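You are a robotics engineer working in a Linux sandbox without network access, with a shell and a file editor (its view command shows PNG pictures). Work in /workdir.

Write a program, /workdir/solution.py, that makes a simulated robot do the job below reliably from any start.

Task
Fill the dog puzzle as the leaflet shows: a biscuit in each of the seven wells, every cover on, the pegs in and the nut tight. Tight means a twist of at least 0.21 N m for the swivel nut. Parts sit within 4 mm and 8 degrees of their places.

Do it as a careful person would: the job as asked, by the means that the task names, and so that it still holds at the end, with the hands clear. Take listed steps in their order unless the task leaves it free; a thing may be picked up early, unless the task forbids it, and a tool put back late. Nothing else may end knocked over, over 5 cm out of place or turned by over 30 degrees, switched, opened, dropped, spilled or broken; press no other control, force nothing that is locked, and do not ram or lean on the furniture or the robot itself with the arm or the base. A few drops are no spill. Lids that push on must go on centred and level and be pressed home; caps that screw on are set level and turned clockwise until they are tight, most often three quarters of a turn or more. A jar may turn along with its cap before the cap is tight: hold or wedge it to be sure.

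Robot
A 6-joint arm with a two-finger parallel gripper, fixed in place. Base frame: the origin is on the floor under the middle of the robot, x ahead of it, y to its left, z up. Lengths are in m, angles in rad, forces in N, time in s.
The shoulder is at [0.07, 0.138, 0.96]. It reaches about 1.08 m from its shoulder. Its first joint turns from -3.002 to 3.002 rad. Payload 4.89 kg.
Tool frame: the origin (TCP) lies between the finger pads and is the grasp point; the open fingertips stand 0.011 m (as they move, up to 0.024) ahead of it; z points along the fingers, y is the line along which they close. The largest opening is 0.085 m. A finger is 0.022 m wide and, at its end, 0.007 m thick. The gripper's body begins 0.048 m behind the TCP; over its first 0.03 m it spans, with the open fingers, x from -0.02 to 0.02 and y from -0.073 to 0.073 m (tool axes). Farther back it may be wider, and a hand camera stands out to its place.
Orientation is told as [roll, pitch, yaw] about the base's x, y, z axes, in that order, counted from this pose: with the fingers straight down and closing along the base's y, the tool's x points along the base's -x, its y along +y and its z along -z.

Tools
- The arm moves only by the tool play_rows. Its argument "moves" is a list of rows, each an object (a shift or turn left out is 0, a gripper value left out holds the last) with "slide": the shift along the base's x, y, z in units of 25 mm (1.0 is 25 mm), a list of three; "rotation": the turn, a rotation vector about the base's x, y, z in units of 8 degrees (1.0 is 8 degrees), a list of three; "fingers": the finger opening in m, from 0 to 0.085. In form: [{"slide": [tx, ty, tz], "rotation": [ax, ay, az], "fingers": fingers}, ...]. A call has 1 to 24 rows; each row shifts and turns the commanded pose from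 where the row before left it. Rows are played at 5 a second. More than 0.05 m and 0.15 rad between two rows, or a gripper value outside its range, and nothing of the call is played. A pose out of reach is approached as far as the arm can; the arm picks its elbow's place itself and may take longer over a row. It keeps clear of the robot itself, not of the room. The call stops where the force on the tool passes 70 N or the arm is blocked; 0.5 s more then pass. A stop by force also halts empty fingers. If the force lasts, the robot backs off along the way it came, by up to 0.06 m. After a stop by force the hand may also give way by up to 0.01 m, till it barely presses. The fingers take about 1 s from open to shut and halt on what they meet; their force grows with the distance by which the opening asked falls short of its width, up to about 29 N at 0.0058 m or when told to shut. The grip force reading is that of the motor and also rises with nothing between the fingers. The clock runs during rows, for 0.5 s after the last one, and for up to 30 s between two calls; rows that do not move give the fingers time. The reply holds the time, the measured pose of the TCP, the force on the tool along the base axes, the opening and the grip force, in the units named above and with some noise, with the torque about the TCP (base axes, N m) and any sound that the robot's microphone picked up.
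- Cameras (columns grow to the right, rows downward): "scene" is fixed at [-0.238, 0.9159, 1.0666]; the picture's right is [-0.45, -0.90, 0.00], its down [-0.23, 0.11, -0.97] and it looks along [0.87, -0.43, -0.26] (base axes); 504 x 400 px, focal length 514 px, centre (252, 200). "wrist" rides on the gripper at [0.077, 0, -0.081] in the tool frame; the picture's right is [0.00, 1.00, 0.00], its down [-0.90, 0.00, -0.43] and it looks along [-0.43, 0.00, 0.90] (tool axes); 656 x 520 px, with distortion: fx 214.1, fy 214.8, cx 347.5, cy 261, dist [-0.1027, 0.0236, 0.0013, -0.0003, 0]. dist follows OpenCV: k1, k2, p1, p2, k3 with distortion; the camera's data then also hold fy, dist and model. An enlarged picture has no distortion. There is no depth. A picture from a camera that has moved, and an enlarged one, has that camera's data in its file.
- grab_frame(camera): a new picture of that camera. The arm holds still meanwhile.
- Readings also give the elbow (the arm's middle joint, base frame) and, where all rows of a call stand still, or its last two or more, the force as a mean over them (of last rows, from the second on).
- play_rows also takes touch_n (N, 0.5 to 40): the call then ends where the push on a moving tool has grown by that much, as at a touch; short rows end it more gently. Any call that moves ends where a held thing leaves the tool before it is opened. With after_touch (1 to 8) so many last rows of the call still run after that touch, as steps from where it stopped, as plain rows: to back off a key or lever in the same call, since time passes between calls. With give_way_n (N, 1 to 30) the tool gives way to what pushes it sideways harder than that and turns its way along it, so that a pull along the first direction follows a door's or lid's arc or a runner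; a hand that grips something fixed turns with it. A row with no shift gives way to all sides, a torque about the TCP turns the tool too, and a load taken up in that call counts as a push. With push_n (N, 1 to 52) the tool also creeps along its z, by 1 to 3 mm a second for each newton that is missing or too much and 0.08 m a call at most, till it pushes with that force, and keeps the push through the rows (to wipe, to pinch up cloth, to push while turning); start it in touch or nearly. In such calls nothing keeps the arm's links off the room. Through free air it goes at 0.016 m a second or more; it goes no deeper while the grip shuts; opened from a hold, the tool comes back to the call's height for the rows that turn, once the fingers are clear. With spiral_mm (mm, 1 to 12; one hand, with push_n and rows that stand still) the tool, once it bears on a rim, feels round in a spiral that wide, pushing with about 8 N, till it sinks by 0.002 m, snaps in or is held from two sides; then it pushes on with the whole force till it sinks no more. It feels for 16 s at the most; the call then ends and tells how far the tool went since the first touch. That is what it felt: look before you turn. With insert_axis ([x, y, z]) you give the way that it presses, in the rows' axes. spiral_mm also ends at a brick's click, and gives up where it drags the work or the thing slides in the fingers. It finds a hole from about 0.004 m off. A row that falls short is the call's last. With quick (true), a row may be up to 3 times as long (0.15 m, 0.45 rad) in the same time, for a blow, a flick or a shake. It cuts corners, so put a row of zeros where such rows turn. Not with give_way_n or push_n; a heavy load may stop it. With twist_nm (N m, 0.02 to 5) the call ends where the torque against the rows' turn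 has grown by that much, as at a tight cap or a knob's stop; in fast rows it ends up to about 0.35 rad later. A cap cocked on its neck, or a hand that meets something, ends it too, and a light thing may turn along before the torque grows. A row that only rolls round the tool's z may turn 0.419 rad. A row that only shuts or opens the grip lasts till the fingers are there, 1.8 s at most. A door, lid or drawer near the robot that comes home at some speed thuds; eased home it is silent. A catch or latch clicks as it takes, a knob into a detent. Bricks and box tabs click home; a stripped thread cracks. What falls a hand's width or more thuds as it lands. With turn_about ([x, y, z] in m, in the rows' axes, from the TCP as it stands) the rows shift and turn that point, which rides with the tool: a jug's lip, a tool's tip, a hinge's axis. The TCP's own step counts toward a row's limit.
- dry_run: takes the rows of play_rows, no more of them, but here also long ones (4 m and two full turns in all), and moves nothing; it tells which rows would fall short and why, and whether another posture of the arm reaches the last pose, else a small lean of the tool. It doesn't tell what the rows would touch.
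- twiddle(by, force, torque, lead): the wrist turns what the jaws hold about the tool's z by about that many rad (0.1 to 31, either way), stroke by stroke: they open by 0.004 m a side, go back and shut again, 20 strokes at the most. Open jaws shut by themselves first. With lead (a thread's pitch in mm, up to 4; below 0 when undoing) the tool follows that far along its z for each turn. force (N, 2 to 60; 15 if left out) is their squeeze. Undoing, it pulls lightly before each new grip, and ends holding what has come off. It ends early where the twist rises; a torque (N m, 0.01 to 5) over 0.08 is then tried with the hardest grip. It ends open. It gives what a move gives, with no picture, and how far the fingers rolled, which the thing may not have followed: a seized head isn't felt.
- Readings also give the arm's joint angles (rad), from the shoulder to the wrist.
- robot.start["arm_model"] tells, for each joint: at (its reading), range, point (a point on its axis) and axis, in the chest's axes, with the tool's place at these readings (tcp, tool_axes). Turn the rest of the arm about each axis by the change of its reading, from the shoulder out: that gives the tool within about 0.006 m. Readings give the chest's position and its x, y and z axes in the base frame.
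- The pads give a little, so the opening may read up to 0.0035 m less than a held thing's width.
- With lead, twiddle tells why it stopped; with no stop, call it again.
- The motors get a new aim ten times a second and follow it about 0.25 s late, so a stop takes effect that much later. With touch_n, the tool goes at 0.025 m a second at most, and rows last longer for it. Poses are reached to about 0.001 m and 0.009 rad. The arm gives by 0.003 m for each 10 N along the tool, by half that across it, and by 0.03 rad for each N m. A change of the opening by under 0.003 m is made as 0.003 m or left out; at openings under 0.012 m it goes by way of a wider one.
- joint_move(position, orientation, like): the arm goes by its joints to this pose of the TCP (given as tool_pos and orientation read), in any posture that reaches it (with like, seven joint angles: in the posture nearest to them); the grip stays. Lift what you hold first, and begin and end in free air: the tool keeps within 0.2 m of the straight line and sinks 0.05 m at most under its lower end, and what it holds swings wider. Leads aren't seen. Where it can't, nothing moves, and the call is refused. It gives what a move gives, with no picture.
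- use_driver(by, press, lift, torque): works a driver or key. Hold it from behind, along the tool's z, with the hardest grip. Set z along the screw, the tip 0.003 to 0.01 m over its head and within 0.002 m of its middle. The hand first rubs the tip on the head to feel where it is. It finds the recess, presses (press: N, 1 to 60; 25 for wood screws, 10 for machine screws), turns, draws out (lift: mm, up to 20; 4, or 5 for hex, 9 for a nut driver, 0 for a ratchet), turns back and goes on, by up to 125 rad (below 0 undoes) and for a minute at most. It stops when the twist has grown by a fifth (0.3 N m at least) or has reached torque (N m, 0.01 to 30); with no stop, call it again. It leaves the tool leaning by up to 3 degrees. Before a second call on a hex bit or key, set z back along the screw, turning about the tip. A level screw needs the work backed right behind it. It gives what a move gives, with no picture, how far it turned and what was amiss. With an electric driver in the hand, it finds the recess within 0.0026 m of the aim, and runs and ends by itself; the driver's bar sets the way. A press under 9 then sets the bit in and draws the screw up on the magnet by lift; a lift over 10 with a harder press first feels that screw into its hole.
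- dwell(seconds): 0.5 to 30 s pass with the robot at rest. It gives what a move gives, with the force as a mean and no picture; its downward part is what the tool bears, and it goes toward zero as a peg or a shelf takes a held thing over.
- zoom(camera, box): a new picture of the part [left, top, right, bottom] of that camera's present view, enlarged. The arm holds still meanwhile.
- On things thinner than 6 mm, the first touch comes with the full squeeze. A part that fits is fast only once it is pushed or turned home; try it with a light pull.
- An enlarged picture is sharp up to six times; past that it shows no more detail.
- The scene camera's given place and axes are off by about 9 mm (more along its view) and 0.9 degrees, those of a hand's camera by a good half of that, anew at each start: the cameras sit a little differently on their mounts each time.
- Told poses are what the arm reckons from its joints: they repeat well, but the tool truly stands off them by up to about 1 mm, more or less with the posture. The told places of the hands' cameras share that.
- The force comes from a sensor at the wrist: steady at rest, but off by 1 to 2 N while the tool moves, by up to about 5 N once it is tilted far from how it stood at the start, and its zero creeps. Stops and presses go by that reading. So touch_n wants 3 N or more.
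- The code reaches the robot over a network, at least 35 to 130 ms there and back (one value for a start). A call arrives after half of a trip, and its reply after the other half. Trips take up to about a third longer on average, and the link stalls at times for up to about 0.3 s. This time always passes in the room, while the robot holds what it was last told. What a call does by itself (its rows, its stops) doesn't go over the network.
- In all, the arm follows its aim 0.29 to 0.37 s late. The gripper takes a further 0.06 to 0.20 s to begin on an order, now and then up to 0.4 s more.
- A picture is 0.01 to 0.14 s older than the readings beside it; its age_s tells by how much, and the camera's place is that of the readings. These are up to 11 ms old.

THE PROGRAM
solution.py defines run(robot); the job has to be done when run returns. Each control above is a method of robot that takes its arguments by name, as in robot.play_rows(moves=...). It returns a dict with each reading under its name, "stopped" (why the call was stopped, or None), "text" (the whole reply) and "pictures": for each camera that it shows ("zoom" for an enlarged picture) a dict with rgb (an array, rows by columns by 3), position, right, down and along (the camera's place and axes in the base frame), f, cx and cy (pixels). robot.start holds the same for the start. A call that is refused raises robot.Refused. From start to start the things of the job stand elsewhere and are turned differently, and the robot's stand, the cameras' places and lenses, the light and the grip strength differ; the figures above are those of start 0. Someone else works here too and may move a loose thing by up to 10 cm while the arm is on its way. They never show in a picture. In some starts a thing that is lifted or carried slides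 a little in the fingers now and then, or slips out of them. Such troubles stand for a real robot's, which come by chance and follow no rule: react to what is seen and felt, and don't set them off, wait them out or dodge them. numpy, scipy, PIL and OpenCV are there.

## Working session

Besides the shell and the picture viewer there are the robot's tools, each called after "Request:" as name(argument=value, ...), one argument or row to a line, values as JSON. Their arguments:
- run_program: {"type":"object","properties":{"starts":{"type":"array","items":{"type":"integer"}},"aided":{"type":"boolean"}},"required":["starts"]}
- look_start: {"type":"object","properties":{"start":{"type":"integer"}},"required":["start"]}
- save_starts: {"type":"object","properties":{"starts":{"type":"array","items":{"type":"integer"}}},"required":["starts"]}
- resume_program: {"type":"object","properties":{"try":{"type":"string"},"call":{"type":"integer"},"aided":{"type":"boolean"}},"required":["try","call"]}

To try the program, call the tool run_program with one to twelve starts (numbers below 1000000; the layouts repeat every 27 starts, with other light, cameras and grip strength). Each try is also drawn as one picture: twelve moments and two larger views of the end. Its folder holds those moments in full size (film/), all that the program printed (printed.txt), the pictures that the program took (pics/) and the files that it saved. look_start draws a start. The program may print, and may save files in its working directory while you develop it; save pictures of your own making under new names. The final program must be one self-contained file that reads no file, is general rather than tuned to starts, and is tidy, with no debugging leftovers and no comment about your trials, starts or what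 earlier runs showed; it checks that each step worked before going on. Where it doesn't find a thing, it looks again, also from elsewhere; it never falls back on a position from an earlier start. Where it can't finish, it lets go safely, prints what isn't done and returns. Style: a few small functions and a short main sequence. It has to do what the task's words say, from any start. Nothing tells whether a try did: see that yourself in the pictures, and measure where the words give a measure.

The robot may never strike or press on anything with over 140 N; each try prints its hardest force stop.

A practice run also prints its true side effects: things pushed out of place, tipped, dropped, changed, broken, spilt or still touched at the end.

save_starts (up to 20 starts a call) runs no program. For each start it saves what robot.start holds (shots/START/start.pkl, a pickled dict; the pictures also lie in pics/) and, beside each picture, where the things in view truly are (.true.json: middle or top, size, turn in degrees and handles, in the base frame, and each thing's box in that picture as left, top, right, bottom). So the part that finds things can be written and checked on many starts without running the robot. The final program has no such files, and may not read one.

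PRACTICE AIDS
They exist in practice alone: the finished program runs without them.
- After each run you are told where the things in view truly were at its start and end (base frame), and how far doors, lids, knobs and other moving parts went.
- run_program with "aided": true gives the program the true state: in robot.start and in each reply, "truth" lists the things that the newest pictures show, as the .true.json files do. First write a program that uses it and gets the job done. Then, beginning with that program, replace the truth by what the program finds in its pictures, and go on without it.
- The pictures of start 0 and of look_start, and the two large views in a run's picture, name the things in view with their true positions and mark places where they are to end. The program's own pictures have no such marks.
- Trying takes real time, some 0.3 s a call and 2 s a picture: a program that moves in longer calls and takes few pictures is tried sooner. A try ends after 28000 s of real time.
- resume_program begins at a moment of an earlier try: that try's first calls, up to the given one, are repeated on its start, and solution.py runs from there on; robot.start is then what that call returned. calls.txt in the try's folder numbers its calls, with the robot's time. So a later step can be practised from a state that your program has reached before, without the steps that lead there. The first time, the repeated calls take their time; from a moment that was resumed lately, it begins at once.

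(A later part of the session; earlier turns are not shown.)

```bash
cd /workdir && sed -n 520,900p solution.py
```

```text
    for turn in np.arange(-50, 50, 1.0) * DEG:
        frame, steps, seen = pose(*board[:2, 3], board[2, 3] - BOARD_THICKNESS, away + turn), 0, 1e-3
        for view, plane in zip(views, planes):
            pixels = view.project(carry(frame, floor))
            white, grey = view.sample(plane, pixels), view.sample(view.saturation, pixels) < 0.2
            step = np.clip((white[3:] - white[:-3]) / 0.2, 0, 1) * grey[3:] * grey[:-3]
            steps, seen = steps + np.nan_to_num(step), seen + np.isfinite(step)
        inside, around = (uniform_filter1d(steps / seen, size, mode="constant") * size for size in (length, length + 30))
        shares = (2 * inside - around) / length
        row, column = np.unravel_index(shares.argmax(), shares.shape)
        options.append((frame @ pose(depths[row + 1], widths[column]), shares[row, column]))
    frame, share = best(options)
    return frame if share > 0.55 else None


def painted(view, kind):
    """Masks of the pixels that have the colour of a kind of part, from lenient to strict."""
    if kind.colour is None:
        shrink = 8 / (view.f * 0.035 / max(view.camera[2, 3] - TABLE_GUESS, 0.1))
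        small = cv2.resize(view.value.clip(0, 255).astype(np.uint8), None, fx=shrink, fy=shrink)
        around = cv2.resize(cv2.medianBlur(small, 25), view.value.shape[::-1])
        masks = [(view.value < share * around) & (view.saturation < 0.4) & ~view.hidden
                 for share in (0.8, 0.68, 0.56)]
    else:
        masks = [view.coloured(np.add(kind.colour, (0, 0, more))) for more in (0, 0.08, 0.16)]
    return [cv2.morphologyEx(mask.view(np.uint8), cv2.MORPH_OPEN, disc(1)) > 0 for mask in masks]


def crisp(view, kind, patch):
    """Whether a patch ends sharply, as a part does and a shadow or the grain of wood does not."""
    mask = np.zeros(view.hue.shape, np.uint8)
    mask[patch[:, 1], patch[:, 0]] = 1
    steps = cv2.morphologyEx(view.log @ np.float32(kind.contrast), cv2.MORPH_GRADIENT, disc(2))
    return np.percentile(steps[mask > cv2.erode(mask, disc(1))], 40) > 0.12


def overlap(view, kind, frame, patch):
    """How well a part in this pose covers a patch of pixels (0 to 1), and the middle of what it covers."""
    cover = view.cover(frame, kind.solids) & ~view.hidden
    moments = cv2.moments(cover.view(np.uint8), True)
    shared = cover[patch[:, 1], patch[:, 0]].sum()
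    middle = np.array([moments["m10"], moments["m01"]]) / moments["m00"] if moments["m00"] else patch.mean(0)
    return shared / (moments["m00"] + len(patch) - shared), middle


def attitudes(kind, tilts, step=15 * DEG):
    """Turns of a part about its foot: upright, or tilted every way by the given degrees."""
    spins = np.arange(0, max(min(kind.period, np.pi), DEG), 2 * step)
    for tilt in tilts:
        for yaw in np.arange(0, 2 * np.pi if tilt % 180 else max(kind.period, DEG), step):
            for spin in spins if tilt % 180 else [0]:
                yield pose(yaw=yaw, pitch=tilt * DEG) @ pose(yaw=spin)


def lay_over(view, kind, patch, attitude, z):
    """The pose in which a part, resting on level z, best covers a patch, and how well it does."""
    frame = kind.resting(attitude, z)
    centre = carry(frame, kind.centre)
    target = view.ground(patch.mean(0), centre[2])
    frame = pose(*(target - centre)) @ frame
    frame = pose(*(target - view.ground(overlap(view, kind, frame, patch)[1], centre[2]))) @ frame
    return frame, overlap(view, kind, frame, patch)[0]


def triangulate(views, pixels):
    """The point nearest to the rays through one pixel of each picture."""
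    origins = [view.camera[:3, 3] for view in views]
    rays = [view.ground(pixel, 0) - origin for view, pixel, origin in zip(views, pixels, origins)]
    across = [np.eye(3) - np.outer(ray, ray) / (ray @ ray) for ray in rays]
    return np.linalg.solve(sum(across), sum(matrix @ origin for matrix, origin in zip(across, origins)))


def find_pose(views, kind, patches):
    """The pose of a part that may lie any way, from its patches in pictures from several sides."""
    def score(frame):
        return np.mean([overlap(view, kind, frame, patch)[0] for view, patch in zip(views, patches)])

    def centred(frame):
        middles = [overlap(view, kind, frame, patch)[1] for view, patch in zip(views, patches)]
        return pose(*(centre - triangulate(views, middles))) @ frame

    centre = triangulate(views, [patch.mean(0) for patch in patches])
    tilts = {BONE: (0, 15), BISCUIT: (0, 25, 55, 90), NUT: (0, 25, 55, 90)}.get(kind, (0, 25, 55, 90, 123))
    frames = [pose(*(centre - carry(turn, kind.centre))) @ turn for turn in attitudes(kind, tilts, 20 * DEG)]
    frames = sorted(map(centred, sorted(frames, key=score)[-24:]), key=score)[-5:]
    if kind is BONE:
        frames += [frame @ pose(yaw=np.pi) for frame in frames]
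    return best(measure(views, kind, frame, 2 * FREE, (5, 3, 2, 1, 0.8)) for frame in frames)


# How far a part's six coordinates may be off: upright on a known level, upright at any, or lying any way
STANDING = np.array([4 * MM, 4 * MM, 0.02 * MM, 0.01 * DEG, 0.01 * DEG, 6 * DEG])
SLID = STANDING * [1, 1, 100, 1, 1, 1]
FREE = np.array([4 * MM, 4 * MM, 2 * MM, 8 * DEG, 8 * DEG, 6 * DEG])


def measure(views, kind, frame, doubt=STANDING, radii=(4, 2, 1, 0.8)):
    """A part's exact pose, and the share of its outline that was found there."""
    return fit(views, kind, frame, doubt * [1, 1, 1, 1, 1, 1 if kind.period else 1e-3], radii)

# ---------------------------------------------------------------- the arm and its camera

class Arm:
    """Moves, grips and pictures; every move starts from the pose last measured."""

    def __init__(self, robot):
        self.robot = robot
        self.note(robot.start)
        self.lens = robot.start["pictures"]["wrist"]
        self.mount = inverse(self.hand) @ camera_frame(self.lens)
        self.gains = white_balance(self.lens["rgb"])
        self.fix = np.eye(4)
        model = robot.start["arm_model"]
        points, axes = np.array(model["point"]), np.array(model["axis"])
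        self.base = points[0] + robot.start["chest position"]
        self.links = sum(np.linalg.norm(np.cross(points[b] - points[a], axes[1])) for a, b in ((1, 3), (3, 4)))
        self.sideways = (points[5] - points[0]) @ axes[1]
        self.wrist = abs((points[6] - points[5]) @ axes[5])
        self.length = abs((model["tcp"] - points[5]) @ axes[6])
        self.roll_limit = model["range"][6][1] - 8 * DEG

    def note(self, reply):
        roll, pitch, yaw = reply["orientation"]
        self.hand = pose(*reply["tool_pos"], yaw, pitch, roll)
        self.opening = reply["gripper_width"]
        self.force = np.array(reply["contact_force"])
        self.squeeze = reply["grip_force"]
        return reply

    def bearing(self, point):
        """The first joint's angle that brings the wrist to a point."""
        x, y = point[:2] - self.base[:2]
        return np.arctan2(y, x) - np.arcsin(min(self.sideways / np.hypot(x, y), 1))

    def roll(self, hand):
        """How far the hand is turned from looking straight away from the robot."""
        return wrap(yaw_of(hand) - self.bearing(hand[:3, 3] + self.length * hand[:3, 2]))

    def forearm_end(self, hand):
        """Where the forearm meets the wrist at this pose."""
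        wrist = hand[:3, 3] + self.length * hand[:3, 2]
        bearing = self.bearing(wrist)
        normal = np.array([-np.sin(bearing), np.cos(bearing), 0])
        outward = np.cross(normal, hand[:3, 2])
        return wrist - self.wrist * outward / np.linalg.norm(outward) - self.sideways * normal

    def slack(self, hand):
        """How much farther the arm could stretch at this pose."""
        return self.links - np.linalg.norm(self.forearm_end(hand) - self.base)

    def reaches(self, hand, spare=8 * MM):
        return self.slack(hand) > spare and abs(self.roll(hand)) < self.roll_limit

    def path(self, start, goal, stride):
        """Poses from start to goal, turning the way that the last joint allows."""
        def lean(hand):
            return Rotation.from_matrix((pose(yaw=-yaw_of(hand)) @ hand)[:3, :3]).as_rotvec()

        turn = wrap(yaw_of(goal) - yaw_of(start))
        turn += 2 * np.pi * np.round((self.roll(goal) - self.roll(start) - turn) / (2 * np.pi))
        shift, first, tilt = goal[:3, 3] - start[:3, 3], lean(start), lean(goal) - lean(start)
        count = int(max(np.linalg.norm(shift) / stride, np.hypot(turn, np.linalg.norm(tilt)) / 0.13)) + 1
        return [nudged(pose(*(start[:3, 3] + part * shift), yaw_of(start) + part * turn),
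                       np.r_[0, 0, 0, first + part * tilt]) for part in np.arange(1, count + 1) / count]

    def play(self, rows, **options):
        """Plays rows in as many calls as they need; tells why they stopped early, if they did."""
        for first in range(0, len(rows), 24):
            reply = self.note(self.robot.play_rows(moves=rows[first:first + 24], **options))
            if reply["stopped"]:
                return reply["stopped"]
        return None

    def move(self, *goals, fingers=None, stride=0.035, **options):
        poses = [self.hand]
        for goal in goals:
            poses += self.path(poses[-1], goal, stride)
        rows = [{"slide": ((b[:3, 3] - a[:3, 3]) / 0.025).tolist(),
                 "rotation": (Rotation.from_matrix(b[:3, :3] @ a[:3, :3].T).as_rotvec() / (8 * DEG)).tolist()}
                for a, b in zip(poses, poses[1:])]
        if fingers is not None:
            rows[-1]["fingers"] = float(fingers)
        return self.play(rows, **options)

    def shift(self, vector, **options):
        return self.move(pose(*vector) @ self.hand, **options)

    def grip(self, opening):
        self.play([{"fingers": float(np.clip(opening, 0, 0.085))}])

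    def press(self, force, **options):
        """Pushes straight down."""
        return self.play([{}] * 6, push_n=force, insert_axis=[0, 0, -1], **options)

    def picture(self, point, span):
        """A picture from the hand that shows `span` to each side of a point."""
        height, width = self.lens["rgb"].shape[:2]
        local = carry(inverse(self.hand @ self.mount @ self.fix), point)
        flat = local[:2] / max(local[2], 0.02)
        k1, k2 = self.lens["dist"][:2]
        square = min(flat @ flat, 3.0)
        middle = flat * (1 + k1 * square + k2 * square ** 2) * self.lens["f"]
        half = np.clip(span * self.lens["f"] / max(local[2], 0.02), height / 12, height / 2)
        half = np.array([half * width / height, half])
        middle = np.clip(middle + [self.lens["cx"], self.lens["cy"]], half, [width, height] - half)
        box = [int(round(edge)) for edge in np.r_[middle - half, middle + half]]
        picture = self.robot.zoom(camera="wrist", box=box)["pictures"]["zoom"]
        self.hand = camera_frame(picture) @ inverse(self.mount)
        return picture

    def balance(self, point):
        """Sets the white balance on the table round a point."""
        self.gains = white_balance(self.picture(point, 0.22)["rgb"])

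    def look(self, point, span):
        return View(self.picture(point, span), self.gains, self.fix, self.hand, self.opening)

    def viewpoint(self, point, distance, turn=0.0, slant=10 * DEG, ahead=20 * DEG):
        """A pose within reach from which the camera sees a point, `slant` off the vertical and
        `ahead` off the fingers' direction."""
        yaw = self.bearing(point) + turn
        for extra in np.arange(0, 50, 2.5) * DEG:
            heading = pose(*point, yaw, -(slant + extra))
            hand = pose(yaw=yaw, pitch=min(ahead - slant - extra, 15 * DEG))
            hand[:3, 3] = carry(heading, [0, 0, distance]) - hand[:3, :3] @ self.mount[:3, 3]
            if self.reaches(hand, 15 * MM):
                break
        return hand



# ---------------------------------------------------------------- what stands where

@dataclass(eq=False)
class Part:
    kind: Kind
    frame: np.ndarray
    score: float = 1.0      # how well it matched the picture

    @property
    def middle(self):
        return carry(self.frame, self.kind.centre)

    @property
    def body(self):
        return self.frame, self.kind.solids


def roof(frame, solid):
    """Points over the footprint of a convex solid, at the height of its top."""
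    corners = carry(frame, solid)
    hull = cv2.convexHull(corners[:, :2].astype(np.float32))[:, 0].astype(float)
    rim = np.vstack([np.linspace(a, b, int(np.linalg.norm(b - a) / CELL) + 1, endpoint=False)
                     for a, b in zip(hull, np.roll(hull, -1, 0))])
    rings = np.linspace(0, 1, int(min(cv2.minAreaRect(hull.astype(np.float32))[1]) / 0.012) + 2)
    points = (rim.mean(0) + rings[:, None, None] * (rim - rim.mean(0))).reshape(-1, 2)
    return np.c_[points, np.full(len(points), corners[:, 2].max())]


class Scene:
    """The board, the leaflet and the parts as they were last seen."""

    def __init__(self, board, leaflet):
        self.board, self.leaflet = board, leaflet
        self.loose = []
        self.done = []          # slots that have been filled
        self.stray = None       # the kind of part that may have fallen over or lie on the board
        self.tray = []          # points at which biscuits lay on their tray
        self.vacated = []       # points of the table from which parts were taken
        self.doubted = []       # points at which a close look found no part that could be taken
        self.bumps = []         # points at which the fingers met something unseen

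    @property
    def table(self):
        return self.board[2, 3] - BOARD_THICKNESS

    def on_board(self, point):
        return np.all(np.abs(carry(inverse(self.board), point)[:2]) < np.array([160, 100]) * MM)

    def on_tray(self, point, margin):
        return any(np.linalg.norm((point - other)[:2]) < margin for other in self.tray)

    def of_kind(self, kind):
        return [part for part in self.loose if part.kind is kind]

    def credit(self, part):
        """How sure it is that a part is there to be taken."""
        return part.score - 0.25 * sum(np.linalg.norm(point - part.middle) < 25 * MM for point in self.doubted)

    def sure(self, kind):
        return [part for part in self.of_kind(kind) if self.credit(part) > 0.68]

    def waiting(self, kind):
        """The empty slots for a kind of part."""
        return [slot for slot in SLOTS if slot.kind is kind and slot not in self.done]

    def lacks(self, kind):
        return len(self.sure(kind)) < len(self.waiting(kind))

    def forget_strays(self):
        """Stops looking for fallen parts once there are none."""
        if not self.waiting(self.stray):
            self.loose = [part for part in self.loose if part.kind is not self.stray]
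        if not any(self.on_board(part.middle) or tilt_of(part.frame) > DEG for part in self.of_kind(self.stray)):
            self.stray = None

    def covers(self):
        """The parts that have been put on top of the board."""
        return [Part(slot.kind, self.board @ slot.place) for slot in self.done if slot.kind is not BISCUIT]

    def leaflet_points(self):
        points = grid((0, 146), (-225, 225), 0, step=6)
        return carry(self.leaflet, points + np.outer(points[:, 0], UP) * 270 / 146 - [10 * MM, 0, 0])

    def obstacles(self, without=None):
        """Points on top of all that the gripper has to keep clear of."""
        parts = [part for part in self.loose if part is not without and part.score > 0.6] + self.covers()
        return np.vstack([self.leaflet_points(), carry(self.board, grid((-160, 160), (-100, 100), 0, step=7))]
                         + [roof(self.board, solid) for solid in FITTINGS] + self.bumps
                         + [roof(part.frame, solid) for part in parts for solid in part.kind.solids])

    def explained(self, view, kind):
        """The pixels where the colour of a kind of part has some other reason."""
        things = [(self.leaflet, [LEAFLET])] + [part.body for part in self.covers() if part.kind is kind]
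        if kind in (BONE, STAND, BISCUIT, NUT):
            wells = [ring(radius + 1, 0, sides, x, y) for x, y, radius, sides in WELLS + PEG_HOLES]
            things.append((self.board, BOARD.solids if kind is not self.stray else wells * (kind is BISCUIT)))
        if kind in (STAND, BISCUIT):
            things += [part.body for part in self.loose + self.covers()
                       if part.kind in (STAND, BONE) and part.kind is not kind and part.score > 0.6]
        return view.behind(things).hidden

    def spot(self, view, kind, mask):
        """Yields the parts of one kind that a mask of their colour shows; known ones keep a pose that still fits."""
        fallen = kind is self.stray and kind not in (BONE, BISCUIT)
        for patch in blobs(mask, 30):
            aloft = self.on_board(view.ground(patch.mean(0), self.board[2, 3] + kind.centre[2]))
            z = self.board[2, 3] if aloft else self.table + (kind is BISCUIT) * TRAY_FLOOR
            middle = view.ground(patch.mean(0), z + kind.centre[2])
            size = len(patch) / view.cover(pose(*middle[:2], z), kind.solids).sum().clip(1)
            if 0.3 < size < 2.8 and np.linalg.norm(middle - self.board[:3, 3]) < 0.75:
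                frame, score = best(lay_over(view, kind, patch, turn, z) for turn in attitudes(kind, [0]))
                if kind.period:
                    frame, score = best(lay_over(view, kind, patch, pose(yaw=yaw_of(frame) + turn * DEG), z)
                                        for turn in (-6, -3, 0, 3, 6))
                if fallen and score < 0.8:
                    frame, score = best([(frame, score)] + [lay_over(view, kind, patch, turn, z) for turn in
                                                            attitudes(kind, [90, 123], 30 * DEG)])
                known = [part for part in self.of_kind(kind) if part.score > 0.7
                         and overlap(view, kind, part.frame, patch)[0] > max(score - 0.04, 0.5)]
                if known:
                    yield known[0]
                elif score > (0.6 if kind is NUT else 0.35 if fallen else 0.65 if aloft else 0.5):
                    yield Part(kind, frame, score if crisp(view, kind, patch) else score - 0.35)

    def update(self, view):
        """Brings the list of loose parts up to date with a picture."""
        def same(one, other):
            return np.linalg.norm((one.middle - other.middle)[:2]) < max(1.5 * one.kind.radius, 20 * MM)

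        for kind in KINDS:
            masks, explained, found = painted(view, kind), self.explained(view, kind), []
            for part in sorted((part for mask in masks for part in self.spot(view, kind, filled(mask & ~explained))),
                               key=lambda part: -part.score):
                if not any(same(part, other) for other in found):
                    found.append(part)
            for part in self.of_kind(kind):
                in_sight = view.sample(view.hidden, view.project(part.middle[None]), 1)[0] < 0.5
                shown = (masks[0] & ~explained)[view.cover(*part.body) & ~view.hidden]
                if any(same(part, new) for new in found) or (in_sight and shown.sum() < 0.25 * len(shown)):
                    self.loose.remove(part)
            self.loose += found


# ---------------------------------------------------------------- choosing grips and ways

OPEN_BY = 14 * MM       # how much wider than a part the fingers come down on it
LET_GO_BY = 6 * MM      # the same when they let go, or have little room
CARRY = 76 * MM         # height over the table that clears all but the leaflet
TURNS = np.arange(-180, 180, 15) * DEG
```

```bash
cd /workdir && sed -n 900,1300p solution.py
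```

```text
@dataclass
class Grip:
    cost: float
    frame: np.ndarray       # of the hand, in the part's frame
    width: float


@dataclass
class Plan:
    hand: np.ndarray        # where the part is taken
    opening: float
    width: float
    target: np.ndarray      # the part's pose when it is let go
    direct: bool = False    # whether that is in its slot


def clearance(hand, opening, points):
    """How far the gripper keeps from the points; room underneath it counts four times."""
    local = carry(inverse(hand), points[np.abs(points[:, :2] - hand[:2, 3]).max(1) < 0.19 + 0.15 * tilt_of(hand)])
    boxes = gripper_boxes(opening)
    gaps = np.maximum(boxes[:, 0, None] - local, 0)
    gaps[..., :2] += np.maximum(local[:, :2] - boxes[:, 1, None, :2], 0)
    return np.sqrt((gaps ** 2 @ [1, 1, 16]).min(initial=1))


def lowest(hand, opening):
    """The height of the gripper's lowest corner."""
    boxes = gripper_boxes(opening)
    return (np.minimum(boxes[:, 0] * hand[2, :3], boxes[:, 1] * hand[2, :3]).sum(1)).min() + hand[2, 3]


class Judge:
    """Tells what speaks against a pose of the hand: 0 is perfect, and infinite will not do."""

    def __init__(self, arm, scene, without=None):
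        self.arm, self.table, self.points = arm, scene.table, scene.obstacles(without)
        self.known = {}

    def __call__(self, hand, opening):
        key = (np.round(hand, 4) + 0.0).tobytes(), opening
            self.known[key] = self.weigh(hand, opening)

    def weigh(self, hand, opening):
        arm = self.arm
        if tilt_of(hand) > 57 * DEG or lowest(hand, opening) < self.table + 1.5 * MM:
            return np.inf
        if not (arm.reaches(hand) and arm.reaches(raised(hand, CARRY), 4 * MM)):
            return np.inf
        room = min(clearance(raised(hand, z), opening, self.points) for z in np.arange(0, 0.05 * tilt_of(hand) + MM, 0.012))
        if room < 1.5 * MM or arm.forearm_end(hand)[2] < self.table + 0.125:
            return np.inf
        return (max(40 * MM / room - 4, 0) + max(0.06 / arm.slack(hand) - 2, 0)
                + 0.8 * abs(arm.roll(hand)) + 3 * tilt_of(hand))


def standing_grips(kind, leans, lifts=(0,)):
    """Grips from above, with the hand leaning by some degrees and higher than usual by some mm."""
    turns, asides = ((0, np.pi), (0, 8, -8, 20, -20)) if kind is BONE else (TURNS, (0, 5, -5))
    for lean, lift, turn, aside in product(leans, lifts, turns, asides):
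        pivot = kind.tips + (lift + 5 + max(11 * abs(np.sin(lean * DEG)) - 1.5, 0)) * MM
        frame = pose(z=pivot, yaw=turn) @ pose(aside * MM, pitch=lean * DEG) @ pose(z=fingertips(kind.width) - 5 * MM)
        if kind.tips + lift * MM < kind.height - 3.5 * MM:
            yield Grip(0.4 * abs(lean) + 2 * lift + 10 * abs(aside / asides[1]), frame, kind.width)


def fallen_grips(heights, width, slants, turns=(180, 0), asides=(0,), lifts=(0, 2, 4, 6)):
    """Grips on a fallen part, whose x axis points down, at some mm up its axis and some degrees off it.

    A turn of 180 degrees has the camera on top once the part is upright.
    """
    for height, slant, turn, aside, lift in product(heights, slants, turns, asides, lifts):
        frame = pose(-lift * MM, 0, height * MM, pitch=-slant * DEG) @ pose(yaw=turn * DEG)
        cost = 0.5 * lift + 0.3 * abs(height - 28) + abs(width - 18) / 2 + 15 * (turn == 0 and slant < 60)
        yield Grip(cost, frame @ pose(aside * MM, z=fingertips(width * MM) - 5 * MM), width * MM)


def turns_of(kind):
    """The turns about its axis after which a part looks the same."""
    return [pose(yaw=turn) for turn in (np.arange(0, 2 * np.pi - DEG, kind.period) if kind.period else TURNS)]


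def plan(judge, part, grips, targets):
    """The best way to take a part to one of the (cost, pose) targets, or None."""
    least, choice = 80.0, None
    for grip in sorted(grips, key=lambda grip: grip.cost):
        if grip.cost >= least:
            break
        hand = part.frame @ grip.frame
        take_cost, opening = min((grip.cost + more + judge(hand, grip.width + spare), grip.width + spare)
                                 for more, spare in ((0, OPEN_BY), (6, LET_GO_BY)))
        for target_cost, target in targets:
            if take_cost + target_cost < least:
                cost = take_cost + target_cost + judge(target @ grip.frame, grip.width + LET_GO_BY)
                if cost < least:
                    least, choice = cost, Plan(hand, opening, grip.width, target)
    return choice


def slot_targets(scene, slot):
    """The poses in which a part may be let go at its slot; a biscuit may fall a little farther."""
    heights = (0, 2, 4, 6) if slot.kind is BISCUIT else (0,)
    return [(height * 0.7, scene.board @ raised(slot.entry, height * MM) @ turn)
            for height in heights for turn in turns_of(slot.kind)]


def free_spots(judge, scene, radius):
    """Yields free points of the table, which is known to reach from the board to the leaflet and the parts' old places."""
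    known = np.vstack([carry(scene.board, BOARD.solids[0]), carry(scene.leaflet, LEAFLET)] + scene.vacated)
    hull = cv2.convexHull(known[:, :2].astype(np.float32))
    spots = [(x, y) for x, y in product(*(np.arange(line.min(), line.max(), 0.025) for line in known.T[:2]))
             if cv2.pointPolygonTest(hull, (x, y), False) >= 0]
    for spot in spots + [point[:2] for point in scene.vacated]:
        spot = np.r_[spot, scene.table]
        room = np.linalg.norm(judge.points[:, :2] - spot[:2], axis=1).min()
        if room > radius + 8 * MM and not scene.on_tray(spot, radius + 0.05):
            yield spot, max(0.07 - room, 0) * 100


def rest_targets(judge, scene, kind):
    """Upright poses on the table from which a part is easy to take anew."""
    def ease(spot):
        return judge(pose(*(spot + 0.04 * UP), judge.arm.bearing(spot)), kind.width + OPEN_BY)

    spots = sorted(((cost + ease(spot), spot) for spot, cost in free_spots(judge, scene, kind.radius)), key=itemgetter(0))
    return [(cost, pose(*spot, turn)) for cost, spot in spots[:3] for turn in TURNS]


def lying_targets(judge, scene):
    """Poses on the table for a fallen peg, across the arm's reach, from which it is easy to right."""
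    grip, targets = next(fallen_grips([35], 18, [50], [180], lifts=[4])), []
    for (spot, cost), turn in product(free_spots(judge, scene, 0.03), (90, -90)):
        target = pose(*(spot + 9 * MM * UP), judge.arm.bearing(spot) + turn * DEG, 90 * DEG) @ pose(z=-25 * MM)
        targets.append((cost + judge(target @ grip.frame, grip.width + OPEN_BY), target))
    return sorted(targets, key=itemgetter(0))[:12]


def righting_plan(judge, scene, part):
    """A plan that takes a squat part by its rim or knob and stands it up far enough to fall on its foot."""
    kind, spin = part.kind, inverse(unspun(part.frame)) @ part.frame
    rim = carry(spin, max(kind.solids, key=lambda solid: np.ptp(solid[:, 1]))) / MM
    grips = list(fallen_grips([rim[:, 2].mean()], np.ptp(rim[:, 1]), range(35, 126, 10)))
    if len(kind.solids) > 1:
        grips += fallen_grips([kind.height / MM - 8], kind.width / MM, range(60, 91, 10), lifts=(0, 2))
    targets = [(cost + 0.3 * tilt, kind.resting(target @ pose(pitch=tilt * DEG) @ spin, scene.table))
               for cost, target in rest_targets(judge, scene, kind)[::2] for tilt in (0, 20, 36, 51)]
    return plan(judge, part, [replace(grip, frame=inverse(spin) @ grip.frame) for grip in grips], targets)


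def peg_plan(judge, scene, part):
    """A plan that stands a fallen peg on the table, or else lays it where that can be done."""
    slants = range(60, 141, 10)
    any_way = chain(fallen_grips((12, 20, 28, 36, 40), 18, slants), fallen_grips([5], 12, slants),
                    fallen_grips([22], 44, [90], (90, -90), (0, 5, -5)))
    return (plan(judge, part, fallen_grips((30, 35), 18, range(10, 56, 5)), rest_targets(judge, scene, PEG))
            or plan(judge, part, any_way, lying_targets(judge, scene)))


def choose_plan(arm, scene, part, slot):
    """A plan that takes a part to its slot, or else to a better place to grip it; None if there is neither."""
    judge, kind, fallen = Judge(arm, scene, part), part.kind, tilt_of(part.frame) > 25 * DEG
    if fallen and kind is PEG:
        return peg_plan(judge, scene, part)
    grips = standing_grips(kind, [0, -4, 4, -8, 8, -12, 12, -17, 17, -22])
    choice = plan(judge, part, [grip for grip in grips if kind is not NUT or not grip.cost], slot_targets(scene, slot))
    if choice:
        return replace(choice, direct=True)
    choice = plan(judge, part, standing_grips(kind, range(-36, 37, 6), (0, 3, 6)), rest_targets(judge, scene, kind))
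    return righting_plan(judge, scene, part) if fallen and not choice else choice


def way(arm, scene, goal, z):
    """Poses that lead up to the level z, past the leaflet and on to the goal."""
    def inward(hand, distance):
        toward = arm.base[:2] - hand[:2, 3]
        return pose(*(toward * distance / np.linalg.norm(toward))) @ hand

    start, end = (raised(hand, max(z - hand[2, 3], 0)) for hand in (arm.hand, goal))
    points = scene.leaflet_points()
    options = []
    for detour in (0, 0.05, 0.1, 0.2):
        stops = [start] + ([inward(start, detour), inward(end, detour)] if detour else []) + [end]
        poses = [hand for a, b in zip(stops, stops[1:]) for hand in arm.path(a, b, 0.02)]
        room = min(clearance(hand, 0.05, points) for hand in poses)
        options.append((stops, (min(arm.slack(hand) for hand in poses) > 2 * MM, min(room, 15 * MM) - detour / 100)))
    return best(options)[0] + [goal]


# ---------------------------------------------------------------- looking round

def locate_board(arm):
    """Finds the board and calibrates the hand camera on it."""
    z = TABLE_GUESS + BOARD_THICKNESS
    picture = arm.robot.start["pictures"]["scene"]
    hints = [slab[:3, 3] for slab in wooden_slabs(View(picture, white_balance(picture["rgb"])), z)[:2]]
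    hints += [carry(pose(*arm.base[:2], z, bearing * DEG), [0.65, 0, 0]) for bearing in (0, 40, -40, 80, -80)]
    for hint in hints:
        arm.move(arm.viewpoint(hint, 0.38, slant=8 * DEG), fingers=0.085)
        arm.balance(hint)
        first = arm.look(hint, 0.24)
        board = find_board(first, z)
        if board is None:
            continue
        views = [first]
        for turn, slant, aside in ((0, 42, 0), (-75, 32, 0), (0, 8, 0.11), (0, 8, -0.11), (75, 32, 0)):
            arm.move(arm.viewpoint(board[:3, 3], 0.27, turn * DEG, slant * DEG) @ pose(y=aside))
            views.append(arm.look(board[:3, 3], 0.19))
        fix, board, share = calibrate(views, board)
        if share > 0.5:
            arm.fix = fix
            return board
    raise Failure("the board was not found")


def sweep(arm, board, bearings, slant=26 * DEG):
    """Yields pictures of the table, near and far, at bearings counted from the board's."""
    middle = np.arctan2(*(board[:2, 3] - arm.base[:2])[::-1])
    for bearing in bearings:
        line = pose(*arm.base[:2], board[2, 3] - BOARD_THICKNESS, middle + bearing * DEG)
        hand = arm.viewpoint(carry(line, [0.74, 0, 0]), 0.48, slant=slant, ahead=11 * DEG)
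        arm.move(raised(arm.hand, max(hand[2, 3] - arm.hand[2, 3] - 0.1, 0)), hand, fingers=0.02)
        yield arm.look(carry(line, [0.62, 0, 0]), 0.24)
        yield arm.look(carry(line, [0.84, 0, 0]), 0.28)


def survey(arm):
    board = locate_board(arm)
    views = list(sweep(arm, board, (32, 0, -32)))
    leaflet = find_leaflet(views, board, arm.base)
    if leaflet is None:
        leaflet = find_leaflet(list(sweep(arm, board, (-18, 0, 18), slant=14 * DEG)), board, arm.base)
    if leaflet is None:
        raise Failure("the leaflet was not found")
    scene = Scene(board, leaflet)
    for view in views:
        scene.update(view)
    scene.tray = [part.middle for part in scene.of_kind(BISCUIT)]
    return scene


# ---------------------------------------------------------------- handling parts

class Handler:
    """Takes parts, carries them and sets them down, and keeps the scene up to date."""

    def __init__(self, arm, scene):
        self.arm, self.scene = arm, scene
        self.held = None        # the part in the hand, with its pose in the hand frame
        self.width = 0.0        # at which it is gripped

    # ---- moving

    def hover(self, hand):
        """The pose above `hand` at which the gripper and its load clear everything."""
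        foot = lowest(hand, 0.03)
        if self.held:
            foot = min(foot, self.held.kind.levels(hand @ self.held.frame).min())
        return raised(hand, self.scene.table + CARRY - foot)

    def travel(self, goal, fingers=None):
        z = max(self.hover(hand)[2, 3] for hand in (self.arm.hand, goal))
        stopped = self.arm.move(*way(self.arm, self.scene, goal, z), fingers=fingers)
        self.check_hold(stopped)
        if stopped:
            raise Setback(f"the arm was stopped ({stopped})")

    def settle(self, goal, within):
        """Goes to a pose and works off the joints' dead band."""
        for _ in range(5):
            self.check_hold(self.arm.move(goal))
            if apart(self.arm.hand, goal) < within:
                break

    def descend(self, z):
        """Goes straight down to the level z, or until the hand feels something; tells whether it got there."""
        self.check_hold(self.arm.move(raised(self.arm.hand, z - self.arm.hand[2, 3]), touch_n=4, stride=0.004))
        return self.arm.hand[2, 3] < z + 1.5 * MM

    def note_bump(self, opening):
        """Remembers that something is in the fingers' way here."""
        corners = block((-8, 8), np.array([-1, 1]) * (opening / 2 / MM + 4), [-fingertips(opening) / MM])
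        self.scene.bumps.append(carry(self.arm.hand, corners))

    def come_down(self, hand, opening):
        """Brings the empty hand to a pose from above."""
        self.travel(self.hover(hand), opening)
        self.settle(self.hover(hand), 0.8 * MM)
        if not any(self.descend(hand[2, 3]) for _ in range(2)):
            self.note_bump(opening)
            raise Setback("the fingers met something on their way down")

    def press(self, force):
        """Pushes down until the hand sinks no more."""
        for _ in range(4):
            before = self.arm.hand[2, 3]
            self.check_hold(self.arm.press(force))
            if self.arm.force[2] > 0.6 * force and before - self.arm.hand[2, 3] < 1 * MM:
                break

    def set_tips(self, point, shift, without=None):
        """Brings the shut fingertips to a point, turned so that they have room for a shift from there."""
        judge, options = Judge(self.arm, self.scene, without), []
        for quarter, lean in product(range(4), (0, -8, 8, -16, 16, -24, 24)):
            hand = pose(*point, np.arctan2(shift[1], shift[0]) + quarter * np.pi / 2, lean * DEG) @ pose(z=fingertips(0))
            hand = raised(hand, point[2] - lowest(hand, 0))
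            options.append((hand, -max(judge(pose(*(share * shift)) @ hand, 0) for share in (0, 0.5, 1))))
        hand, merit = best(options)
        if not np.isfinite(merit):
            raise Setback("there is no room for the fingers")
        self.come_down(hand, 0)

    def push(self, start, end, force):
        """Moves the shut fingertips from one point to another, or until they feel a force."""
        self.set_tips(start, end - start)
        self.arm.shift(end - start, touch_n=force, stride=0.004)
        self.arm.shift(3 * MM * (start - end) / np.linalg.norm(start - end))
        self.arm.move(self.hover(self.arm.hand))

    def drag(self, part):
        """Draws a part away from what hems it in, with the shut fingertips on its top."""
        levels, points = part.kind.levels(part.frame), self.scene.obstacles(part)
        walls = points[points[:, 2] > levels.min() + 3 * MM, :2]
        shift = max((carry(pose(yaw=turn), [25 * MM, 0, 0]) for turn in TURNS),
                    key=lambda shift: np.linalg.norm(walls - (part.middle + shift)[:2], axis=1).min())
        self.set_tips(np.r_[part.middle[:2], levels.max() + 3 * MM], shift, part)
        self.descend(self.arm.hand[2, 3] - 6 * MM)
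        self.stroke(shift)

    def stroke(self, shift):
        """Shifts the fingertips while they bear lightly on something, and lifts them."""
        self.arm.shift(shift, push_n=3, insert_axis=[0, 0, -1], stride=0.003)
        self.arm.move(self.hover(self.arm.hand))

    # ---- holding

    def holding(self):
        return -3.5 * MM < self.arm.opening - self.width < 1.3 * MM and self.arm.squeeze > 1.5

    def check_hold(self, stopped):
        if self.held and stopped:
            self.arm.play([{}])
        if self.held and not self.holding():
            kind, self.held = self.held.kind, None
            raise Astray(f"the {kind.name} slipped out of the fingers", self.arm.hand[:3, 3].copy())

    def release(self):
        self.held = None
        self.arm.grip(self.width + LET_GO_BY)
        self.arm.move(self.hover(self.arm.hand))

    # ---- finding

    def go_above(self, point, distance, turn=0.0, slant=10 * DEG):
        hand = self.arm.viewpoint(point, distance, turn, slant)
        self.travel(raised(hand, max(self.hover(hand)[2, 3] - hand[2, 3], 0)), None if self.held else 0.06)

    def view_from_above(self, point, distance, span, turn=0.0, slant=10 * DEG):
        self.go_above(point, distance, turn, slant)
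        return self.arm.look(point, span)

    def search(self, kind, point):
        """Looks for a part that has fallen near a point, and if need be all over the table."""
        scene = self.scene
        scene.stray = kind
        views = chain((self.view_from_above(np.r_[point[:2], scene.table], 0.3, 0.17, turn * DEG) for turn in (0, 60, -60)),
                      sweep(self.arm, scene.board, (0, -32, 32, -55, 55)))
        for view in views:
            scene.update(view)
            if not scene.lacks(kind):
                break

    def choose(self, kind):
        """The part of a kind to take next: a sure one, on the board or near it."""
        def merit(part):
            return scene.credit(part) - 0.3 * apart(part.frame, scene.board) + 0.2 * scene.on_board(part.middle)

        scene = self.scene
        if not scene.sure(kind):
            self.search(kind, max(scene.of_kind(kind), key=merit).middle if scene.of_kind(kind) else scene.board[:3, 3])
        if not scene.of_kind(kind):
            raise Setback(f"no {kind.name} was found")
        return max(scene.of_kind(kind), key=merit)

    def inspect(self, part):
        """Looks for a part from where the hand is and measures it; tells whether it stands as usual."""
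        scene, kind = self.scene, part.kind
        for span in (kind.radius + 0.07, 0.2):
            view = self.arm.look(part.middle, span)
            scene.update(view)
            near = [other for other in scene.of_kind(kind) if apart(other.frame, part.frame) < span]
            if near:
                break
        else:
            scene.doubted.append(part.middle)
            raise Setback(f"the {kind.name} is not where it was")
        part = min(near, key=lambda other: apart(other.frame, part.frame) - 0.1 * other.score)
        views = [view.behind(other.body for other in scene.loose if other is not part and other.score > 0.8)]
        turns = (0, np.pi) if kind is BONE else (0,)
```

```bash
cd /workdir && sed -n 1300,1700p solution.py
```

```text
        turns = (0, np.pi) if kind is BONE else (0,)
        frame, share = best(measure(views, kind, part.frame @ pose(yaw=turn)) for turn in turns)
        part.frame = frame
        return part, share > 0.72 and tilt_of(frame) < DEG and (kind is not BISCUIT or scene.on_tray(part.middle, 0.012))

    def examine(self, part):
        """Measures a part that may lie any way, from three sides."""
        scene, kind = self.scene, part.kind
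        views, patches = [], []
        for turn in np.array([0, 65, -65]) * DEG:
            view = self.view_from_above(part.middle, 0.21, kind.radius + 0.045, turn, 25 * DEG)
            explained = scene.explained(view, kind)
            options = [(patch, overlap(view, kind, part.frame, patch)[0]) for mask in painted(view, kind)
                       for patch in blobs(filled(mask & ~explained), 100)]
            if options and best(options)[1] > 0.1:
                views.append(view)
                patches.append(best(options)[0])
        frame, share = find_pose(views, kind, patches) if len(views) > 1 else (None, 0)
        if share < 0.45 or frame[2, 3] < scene.table - 0.01:
            scene.doubted.append(part.middle)
            raise Setback(f"what looked like a {kind.name} does not have its shape")
        part.frame, part.score = frame if kind.period else unspun(frame), 1.0

    # ---- taking

    def approach(self, part, slot):
        """Goes over a part and measures it there, following it if it has been moved."""
        for _ in range(3):
            choice = tilt_of(part.frame) < DEG and choose_plan(self.arm, self.scene, part, slot)
            hand = choice.hand if choice else self.arm.viewpoint(part.middle, 0.2, slant=20 * DEG)
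            self.travel(self.hover(hand), part.kind.width + OPEN_BY)
            expected = part.frame
            part, usual = self.inspect(part)
            if not usual:
                self.examine(part)
            if not usual or apart(part.frame, expected) < 15 * MM:
                break
        return part

    def take(self, slot):
        """Picks up a part for a slot and tells the plan for it."""
        arm, scene, kind = self.arm, self.scene, slot.kind
        part = self.approach(self.choose(kind), slot)
        choice = choose_plan(arm, scene, part, slot)
        if not choice:
            scene.doubted.append(part.middle)
            scene.bumps.clear()
            self.drag(part)
            raise Astray(f"the {kind.name} could not be gripped where it lay", part.middle)
        self.come_down(choice.hand, choice.opening)
        self.width = choice.width
        arm.grip(kind.shut)
        if not self.holding():
            if arm.opening > self.width:
                self.note_bump(choice.opening)
            arm.grip(choice.opening)
            raise Setback(f"the fingers did not close on the {kind.name}")
        scene.loose.remove(part)
        if kind is not BISCUIT:
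            scene.vacated.append(np.r_[part.frame[:2, 3], scene.table])
        self.held = Part(kind, inverse(arm.hand) @ part.frame)
        self.held.frame[1, 3] = (inverse(choice.hand) @ part.frame)[1, 3]
        return choice

    # ---- putting

    def hand_for(self, aim):
        return self.scene.board @ aim @ inverse(self.held.frame)

    def gap(self, aim):
        """How far the held part is above `aim`."""
        return self.arm.hand[2, 3] - self.hand_for(aim)[2, 3]

    def sight_part(self):
        """Measures how the part sits in the hand, where it may have slid down or tipped."""
        arm, kind = self.arm, self.held.kind
        views = [arm.look(carry(arm.hand, self.held.middle), kind.radius + 0.024)]
        expected = arm.hand @ self.held.frame
        frame, share = best(measure(views, kind, expected, STANDING, (reach, 1.5, 1, 0.8)) for reach in (1.8, 4))
        for doubt in (SLID, FREE):
            other, more = best(measure(views, kind, raised(expected, -drop * MM), doubt, (2.5, 1.5, 1, 0.8))
                               for drop in (0, 3.5, 7))
            if more > share + 0.12:
                frame, share = other, more
        if share > 0.4:
            self.held.frame = inverse(arm.hand) @ frame

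    def sight_board(self, point, least=0.6):
        """Measures the board from where the hand is; tells whether enough of its edges are where they were."""
        arm, scene = self.arm, self.scene
        load = [(arm.hand @ self.held.frame, self.held.kind.solids)] if self.held else []
        view = arm.look(point, 0.15).behind([part.body for part in scene.covers()] + load)
        board, share = fit([view], BOARD, scene.board, STANDING * [1, 1, 1, 1, 1, 0.2], (6, 3, 1.5, 0.8))
        if share > least:
            scene.board = level(board)
        return share > least

    def overlook_board(self):
        """Finds the board, which may have been moved, in a picture from above, and tells that picture."""
        scene = self.scene
        view = self.view_from_above(scene.board[:3, 3], 0.33, 0.24)
        slabs = wooden_slabs(view, scene.board[2, 3])[:1]
        starts = [scene.board] + [slab @ pose(yaw=turn) for slab in slabs for turn in (0, np.pi)]
        board, share = best(fit([view], BOARD, start, STANDING * [8, 8, 1, 1, 1, 1], (20, 12, 6, 3, 2)) for start in starts)
        if share > 0.45:
            scene.board = level(board)
        return view

    def line_up(self, aim):
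        """Brings the held part over `aim` and measures both."""
        for least in (0.62, 0.45, 0.3):
            self.travel(self.hover(self.hand_for(aim)))
            self.sight_part()
            if self.sight_board((self.scene.board @ aim)[:3, 3], least):
                return
            self.overlook_board()
        raise Setback("the board cannot be made out")

    def put_down(self, target):
        """Sets the held part on a free place."""
        kind, aim = self.held.kind, inverse(self.scene.board) @ target
        self.travel(self.hover(self.hand_for(aim)))
        self.sight_part()
        self.settle(self.hover(self.hand_for(aim)), 2 * MM)
        self.descend(self.hand_for(aim)[2, 3] - 2 * MM)
        self.release()
        self.scene.stray = kind
        self.scene.loose.append(Part(kind, target))

    def put_aside(self):
        """Gets rid of the held part without letting it fall."""
        judge, grip = Judge(self.arm, self.scene), inverse(self.held.frame)
        targets = rest_targets(judge, self.scene, self.held.kind)
        targets += lying_targets(judge, self.scene) if self.held.kind is PEG else []
        options = [(target, -cost - judge(target @ grip, self.width + LET_GO_BY)) for cost, target in targets]
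        here = self.arm.hand @ self.held.frame
        self.put_down(best(options + [(self.held.kind.resting(here, self.scene.table), -1000)])[0])

    def seat(self, aim, rim):
        """Lowers the held part to `aim` by sight and then by feel; `rim` is where it could catch."""
        arm, kind = self.arm, self.held.kind
        depth = max(rim - aim[2, 3], 0)
        for _ in range(3):
            self.line_up(aim)
            self.settle(raised(self.hand_for(aim), depth + 5 * MM), (1.2 if kind is BISCUIT else 0.4) * MM)
            self.descend(self.hand_for(aim)[2, 3] - (0 if kind is BISCUIT else 3 * MM))
            if kind is not BISCUIT:
                self.press(6)
                if self.gap(aim) > max(depth - 4 * MM, 2.5 * MM) and kind is not SLIDER:
                    self.check_hold(arm.press(9, spiral_mm=3))
                if kind not in (NUT, SLIDER) and self.gap(aim) < depth - 3 * MM:
                    self.press(14)
            if self.gap(aim) < 3 * MM:
                return
        raise Setback(f"the {kind.name} does not go in")


# ---------------------------------------------------------------- the job

def shows(view, board, slot):
    """Whether a picture shows a slot's part in its place."""
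    place = board @ slot.place
    if slot.kind is BISCUIT:
        view, mouth = view.behind([(board, FITTINGS)]), raised(place, -slot.place[2, 3])
        inner, near, far = (view.cover(mouth, [ring(radius, 0)]) for radius in (15, 24, 34))
        redness = view.log @ np.float32(BISCUIT.contrast) + 0.1 * view.log.mean(2)
        top = view.cover(place, [ring(7, BISCUIT.height / MM)])
        floor, wood = (redness[mask & ~view.hidden] for mask in (inner & top, far & ~near))
        return min(len(floor), len(wood)) > 40 and np.median(floor) - np.median(wood) > 0.09
    view = view.behind([(board, FITTINGS[2:4])] if slot.kind is SLIDER else [])
    frame, share = measure([view], slot.kind, place)
    coloured = painted(view, slot.kind)[0][view.cover(frame, slot.kind.solids) & ~view.hidden]
    return (share > 0.55 and coloured.sum() > 0.4 * len(coloured)
            and apart(frame, place) < 2.5 * MM and abs(yaw_of(inverse(place) @ frame)) < 5 * DEG)


def in_place(handler, slot):
    """Looks whether a slot is filled: from where the hand is, and if in doubt from other sides."""
    arm, scene, span = handler.arm, handler.scene, slot.kind.radius + 0.03
    for turn in (None, 0, 70):
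        if turn == 70:
            handler.overlook_board()
        if turn is not None:
            handler.go_above((scene.board @ slot.place)[:3, 3], 0.19, turn * DEG)
            handler.sight_board((scene.board @ slot.place)[:3, 3])
        view = arm.look((scene.board @ slot.place)[:3, 3], span)
        if shows(view, scene.board, slot):
            return True
    return False


def under_way(handler, slot):
    """Looks whether a slider or the nut is anywhere between where it is set down and its place."""
    middle = (handler.scene.board @ (slot.entry + slot.place) / 2)[:3, 3]
    view = handler.view_from_above(middle, 0.19, slot.kind.radius + 0.05)
    steps = np.linspace(slot.place, slot.entry, int(np.linalg.norm(slot.entry - slot.place) / (3 * MM)) + 2)
    return any(shows(view, handler.scene.board, replace(slot, place=step)) for step in steps)


def feel_well(handler, slot):
    """Feels whether a biscuit has fallen into a well, and lays it flat if it stands on its edge."""
    arm, scene = handler.arm, handler.scene
    for turn in np.array([0, 90, 180, 270, 45, 225]) * DEG:
        top = carry(scene.board @ slot.place, BISCUIT.height * UP)
        handler.set_tips(top + 17 * MM * UP, scene.board[:3, 0] * MM)
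        flat = arm.hand[2, 3] + top[2] - lowest(arm.hand, 0)
        empty = any(handler.descend(flat - 4 * MM) for _ in range(2))
        if arm.hand[2, 3] < flat + 2.5 * MM:
            arm.move(handler.hover(arm.hand))
            return not empty
        handler.stroke(scene.board[:3, :3] @ carry(pose(yaw=turn), [9 * MM, 0, 0]))
        handler.overlook_board()
    return False


def close_slider(handler, slot, force):
    """Pushes a slider by its knob from the end of its track up to the stop."""
    entry, home = ((handler.scene.board @ frame)[:3, 3] + SLIDER.tips * UP for frame in (slot.entry, slot.place))
    inward = (home - entry) / np.linalg.norm(home - entry)
    handler.push(entry - 28 * MM * inward, home - 18 * MM * inward, force)


def tighten(handler, slot):
    """Screws the nut down until it bears the twist without turning."""
    def hand_at(foot):
        height = max(foot, slot.place[2, 3]) + NUT.tips + fingertips(NUT.width)
        return pose(*carry(scene.board, [*slot.place[:2, 3], height]), yaw_of(arm.hand))

    arm, scene, foot = handler.arm, handler.scene, slot.entry[2, 3]
    if not handler.held:
        foot = (foot + slot.place[2, 3]) / 2
        handler.come_down(hand_at(foot), NUT.width + OPEN_BY)
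    handler.held = None
    arm.grip(NUT.width + 2 * LET_GO_BY)
    for _ in range(6):
        handler.settle(hand_at(foot), 0.5 * MM)
        reply = arm.note(arm.robot.twiddle(by=31, force=20, torque=TWIST, lead=PITCH / MM))
        foot -= reply["fingers rolled"] / (2 * np.pi) * PITCH
        if "twist" in (reply["stopped"] or "") and abs(reply["fingers rolled"]) < 0.5:
            arm.move(handler.hover(arm.hand))
            return
    raise Setback("the nut does not get tight")


def finish(handler, slot, force=3.5):
    """Gets a part home from where it was set down, and checks that it is in its place."""
    if slot.kind is NUT:
        tighten(handler, slot)
    elif handler.held:
        handler.release()
    if slot.kind is SLIDER:
        close_slider(handler, slot, force)
    if not in_place(handler, slot):
        raise Astray(f"the {slot.kind.name} is not in its place", (handler.scene.board @ slot.place)[:3, 3])
    handler.scene.done.append(slot)


def try_slot(handler, slot):
    """One try at getting a part into a slot; it may only get as far as a better place to grip it."""
    choice = handler.take(slot)
    if choice.direct:
        handler.seat(inverse(handler.scene.board) @ choice.target, slot.rim)
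        finish(handler, slot)
    else:
        handler.put_down(choice.target)


def recover(handler, slot, trouble):
    """Frees the hand and accounts for the parts that are missing; one may have got into its place."""
    scene, kind = handler.scene, slot.kind
    if handler.held:
        handler.put_aside()
    handler.arm.move(handler.hover(handler.arm.hand))
    view = handler.overlook_board()
    point = trouble.point if isinstance(trouble, Astray) else (scene.board @ slot.place)[:3, 3]
    if kind in (SLIDER, NUT):
        if under_way(handler, slot):
            return finish(handler, slot, force=6)
    elif kind is not BISCUIT:
        scene.done += [other for other in scene.waiting(kind) if shows(view, scene.board, other) and in_place(handler, other)]
    if isinstance(trouble, Astray) or scene.lacks(kind):
        handler.search(kind, point)
    for well in sorted(scene.waiting(BISCUIT), key=lambda well: apart(scene.board @ well.place, pose(*point))):
        if scene.lacks(BISCUIT) and feel_well(handler, well):
            scene.done.append(well)


def fill(handler, slot):
    """Tries until a slot is filled, recovering from setbacks."""
    scene, trouble = handler.scene, None
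    for _ in range(14):
        try:
            if trouble:
                recover(handler, slot, trouble)
            trouble = None
            if slot not in scene.done:
                try_slot(handler, slot)
        except Setback as setback:
            print(f"{slot.name}: {setback}")
            trouble = setback
        if slot in scene.done:
            scene.forget_strays()
            return
    raise Failure(f"{slot.name} could not be put in")


def work(handler):
    """Fills the slots in their order, then checks that no peg or lid has come out again."""
    scene = handler.scene
    for _ in range(3):
        for slot in in_order(scene):
            fill(handler, slot)
        handler.overlook_board()
        for slot in SLOTS:
            if (slot.kind is PEG or slot.kind in LID_WELLS) and slot in scene.done and not in_place(handler, slot):
                scene.done.remove(slot)
                handler.search(slot.kind, (scene.board @ slot.place)[:3, 3])
        if not in_order(scene):
            return


def in_order(scene):
    """The empty slots in the leaflet's order; the wells farthest from the biscuits come first."""
    tray = np.median([part.middle for part in scene.of_kind(BISCUIT)] or [scene.board[:3, 3]], axis=0)
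    wells = sorted(scene.waiting(BISCUIT), key=lambda slot: -apart(scene.board @ slot.place, pose(*tray)))
    return wells + [slot for slot in SLOTS if slot.kind is not BISCUIT and slot not in scene.done]


def withdraw(handler):
    """Sets down what the hand may still hold and lifts it clear."""
    with suppress(Setback, handler.arm.robot.Refused):
        if handler.held:
            handler.put_aside()
    with suppress(Setback, handler.arm.robot.Refused):
        handler.arm.move(handler.hover(handler.arm.hand))
        handler.go_above(handler.scene.board[:3, 3], 0.3)


def run(robot):
    arm, handler = Arm(robot), None
    try:
        handler = Handler(arm, survey(arm))
        work(handler)
    except (Failure, Setback, robot.Refused) as trouble:
        print(f"Stopped: {trouble}")
    if handler:
        withdraw(handler)
    left = [slot.name for slot in (in_order(handler.scene) if handler else SLOTS)]
    print(f"Not done: {', '.join(left)}." if left else "The puzzle is filled and closed.")
```

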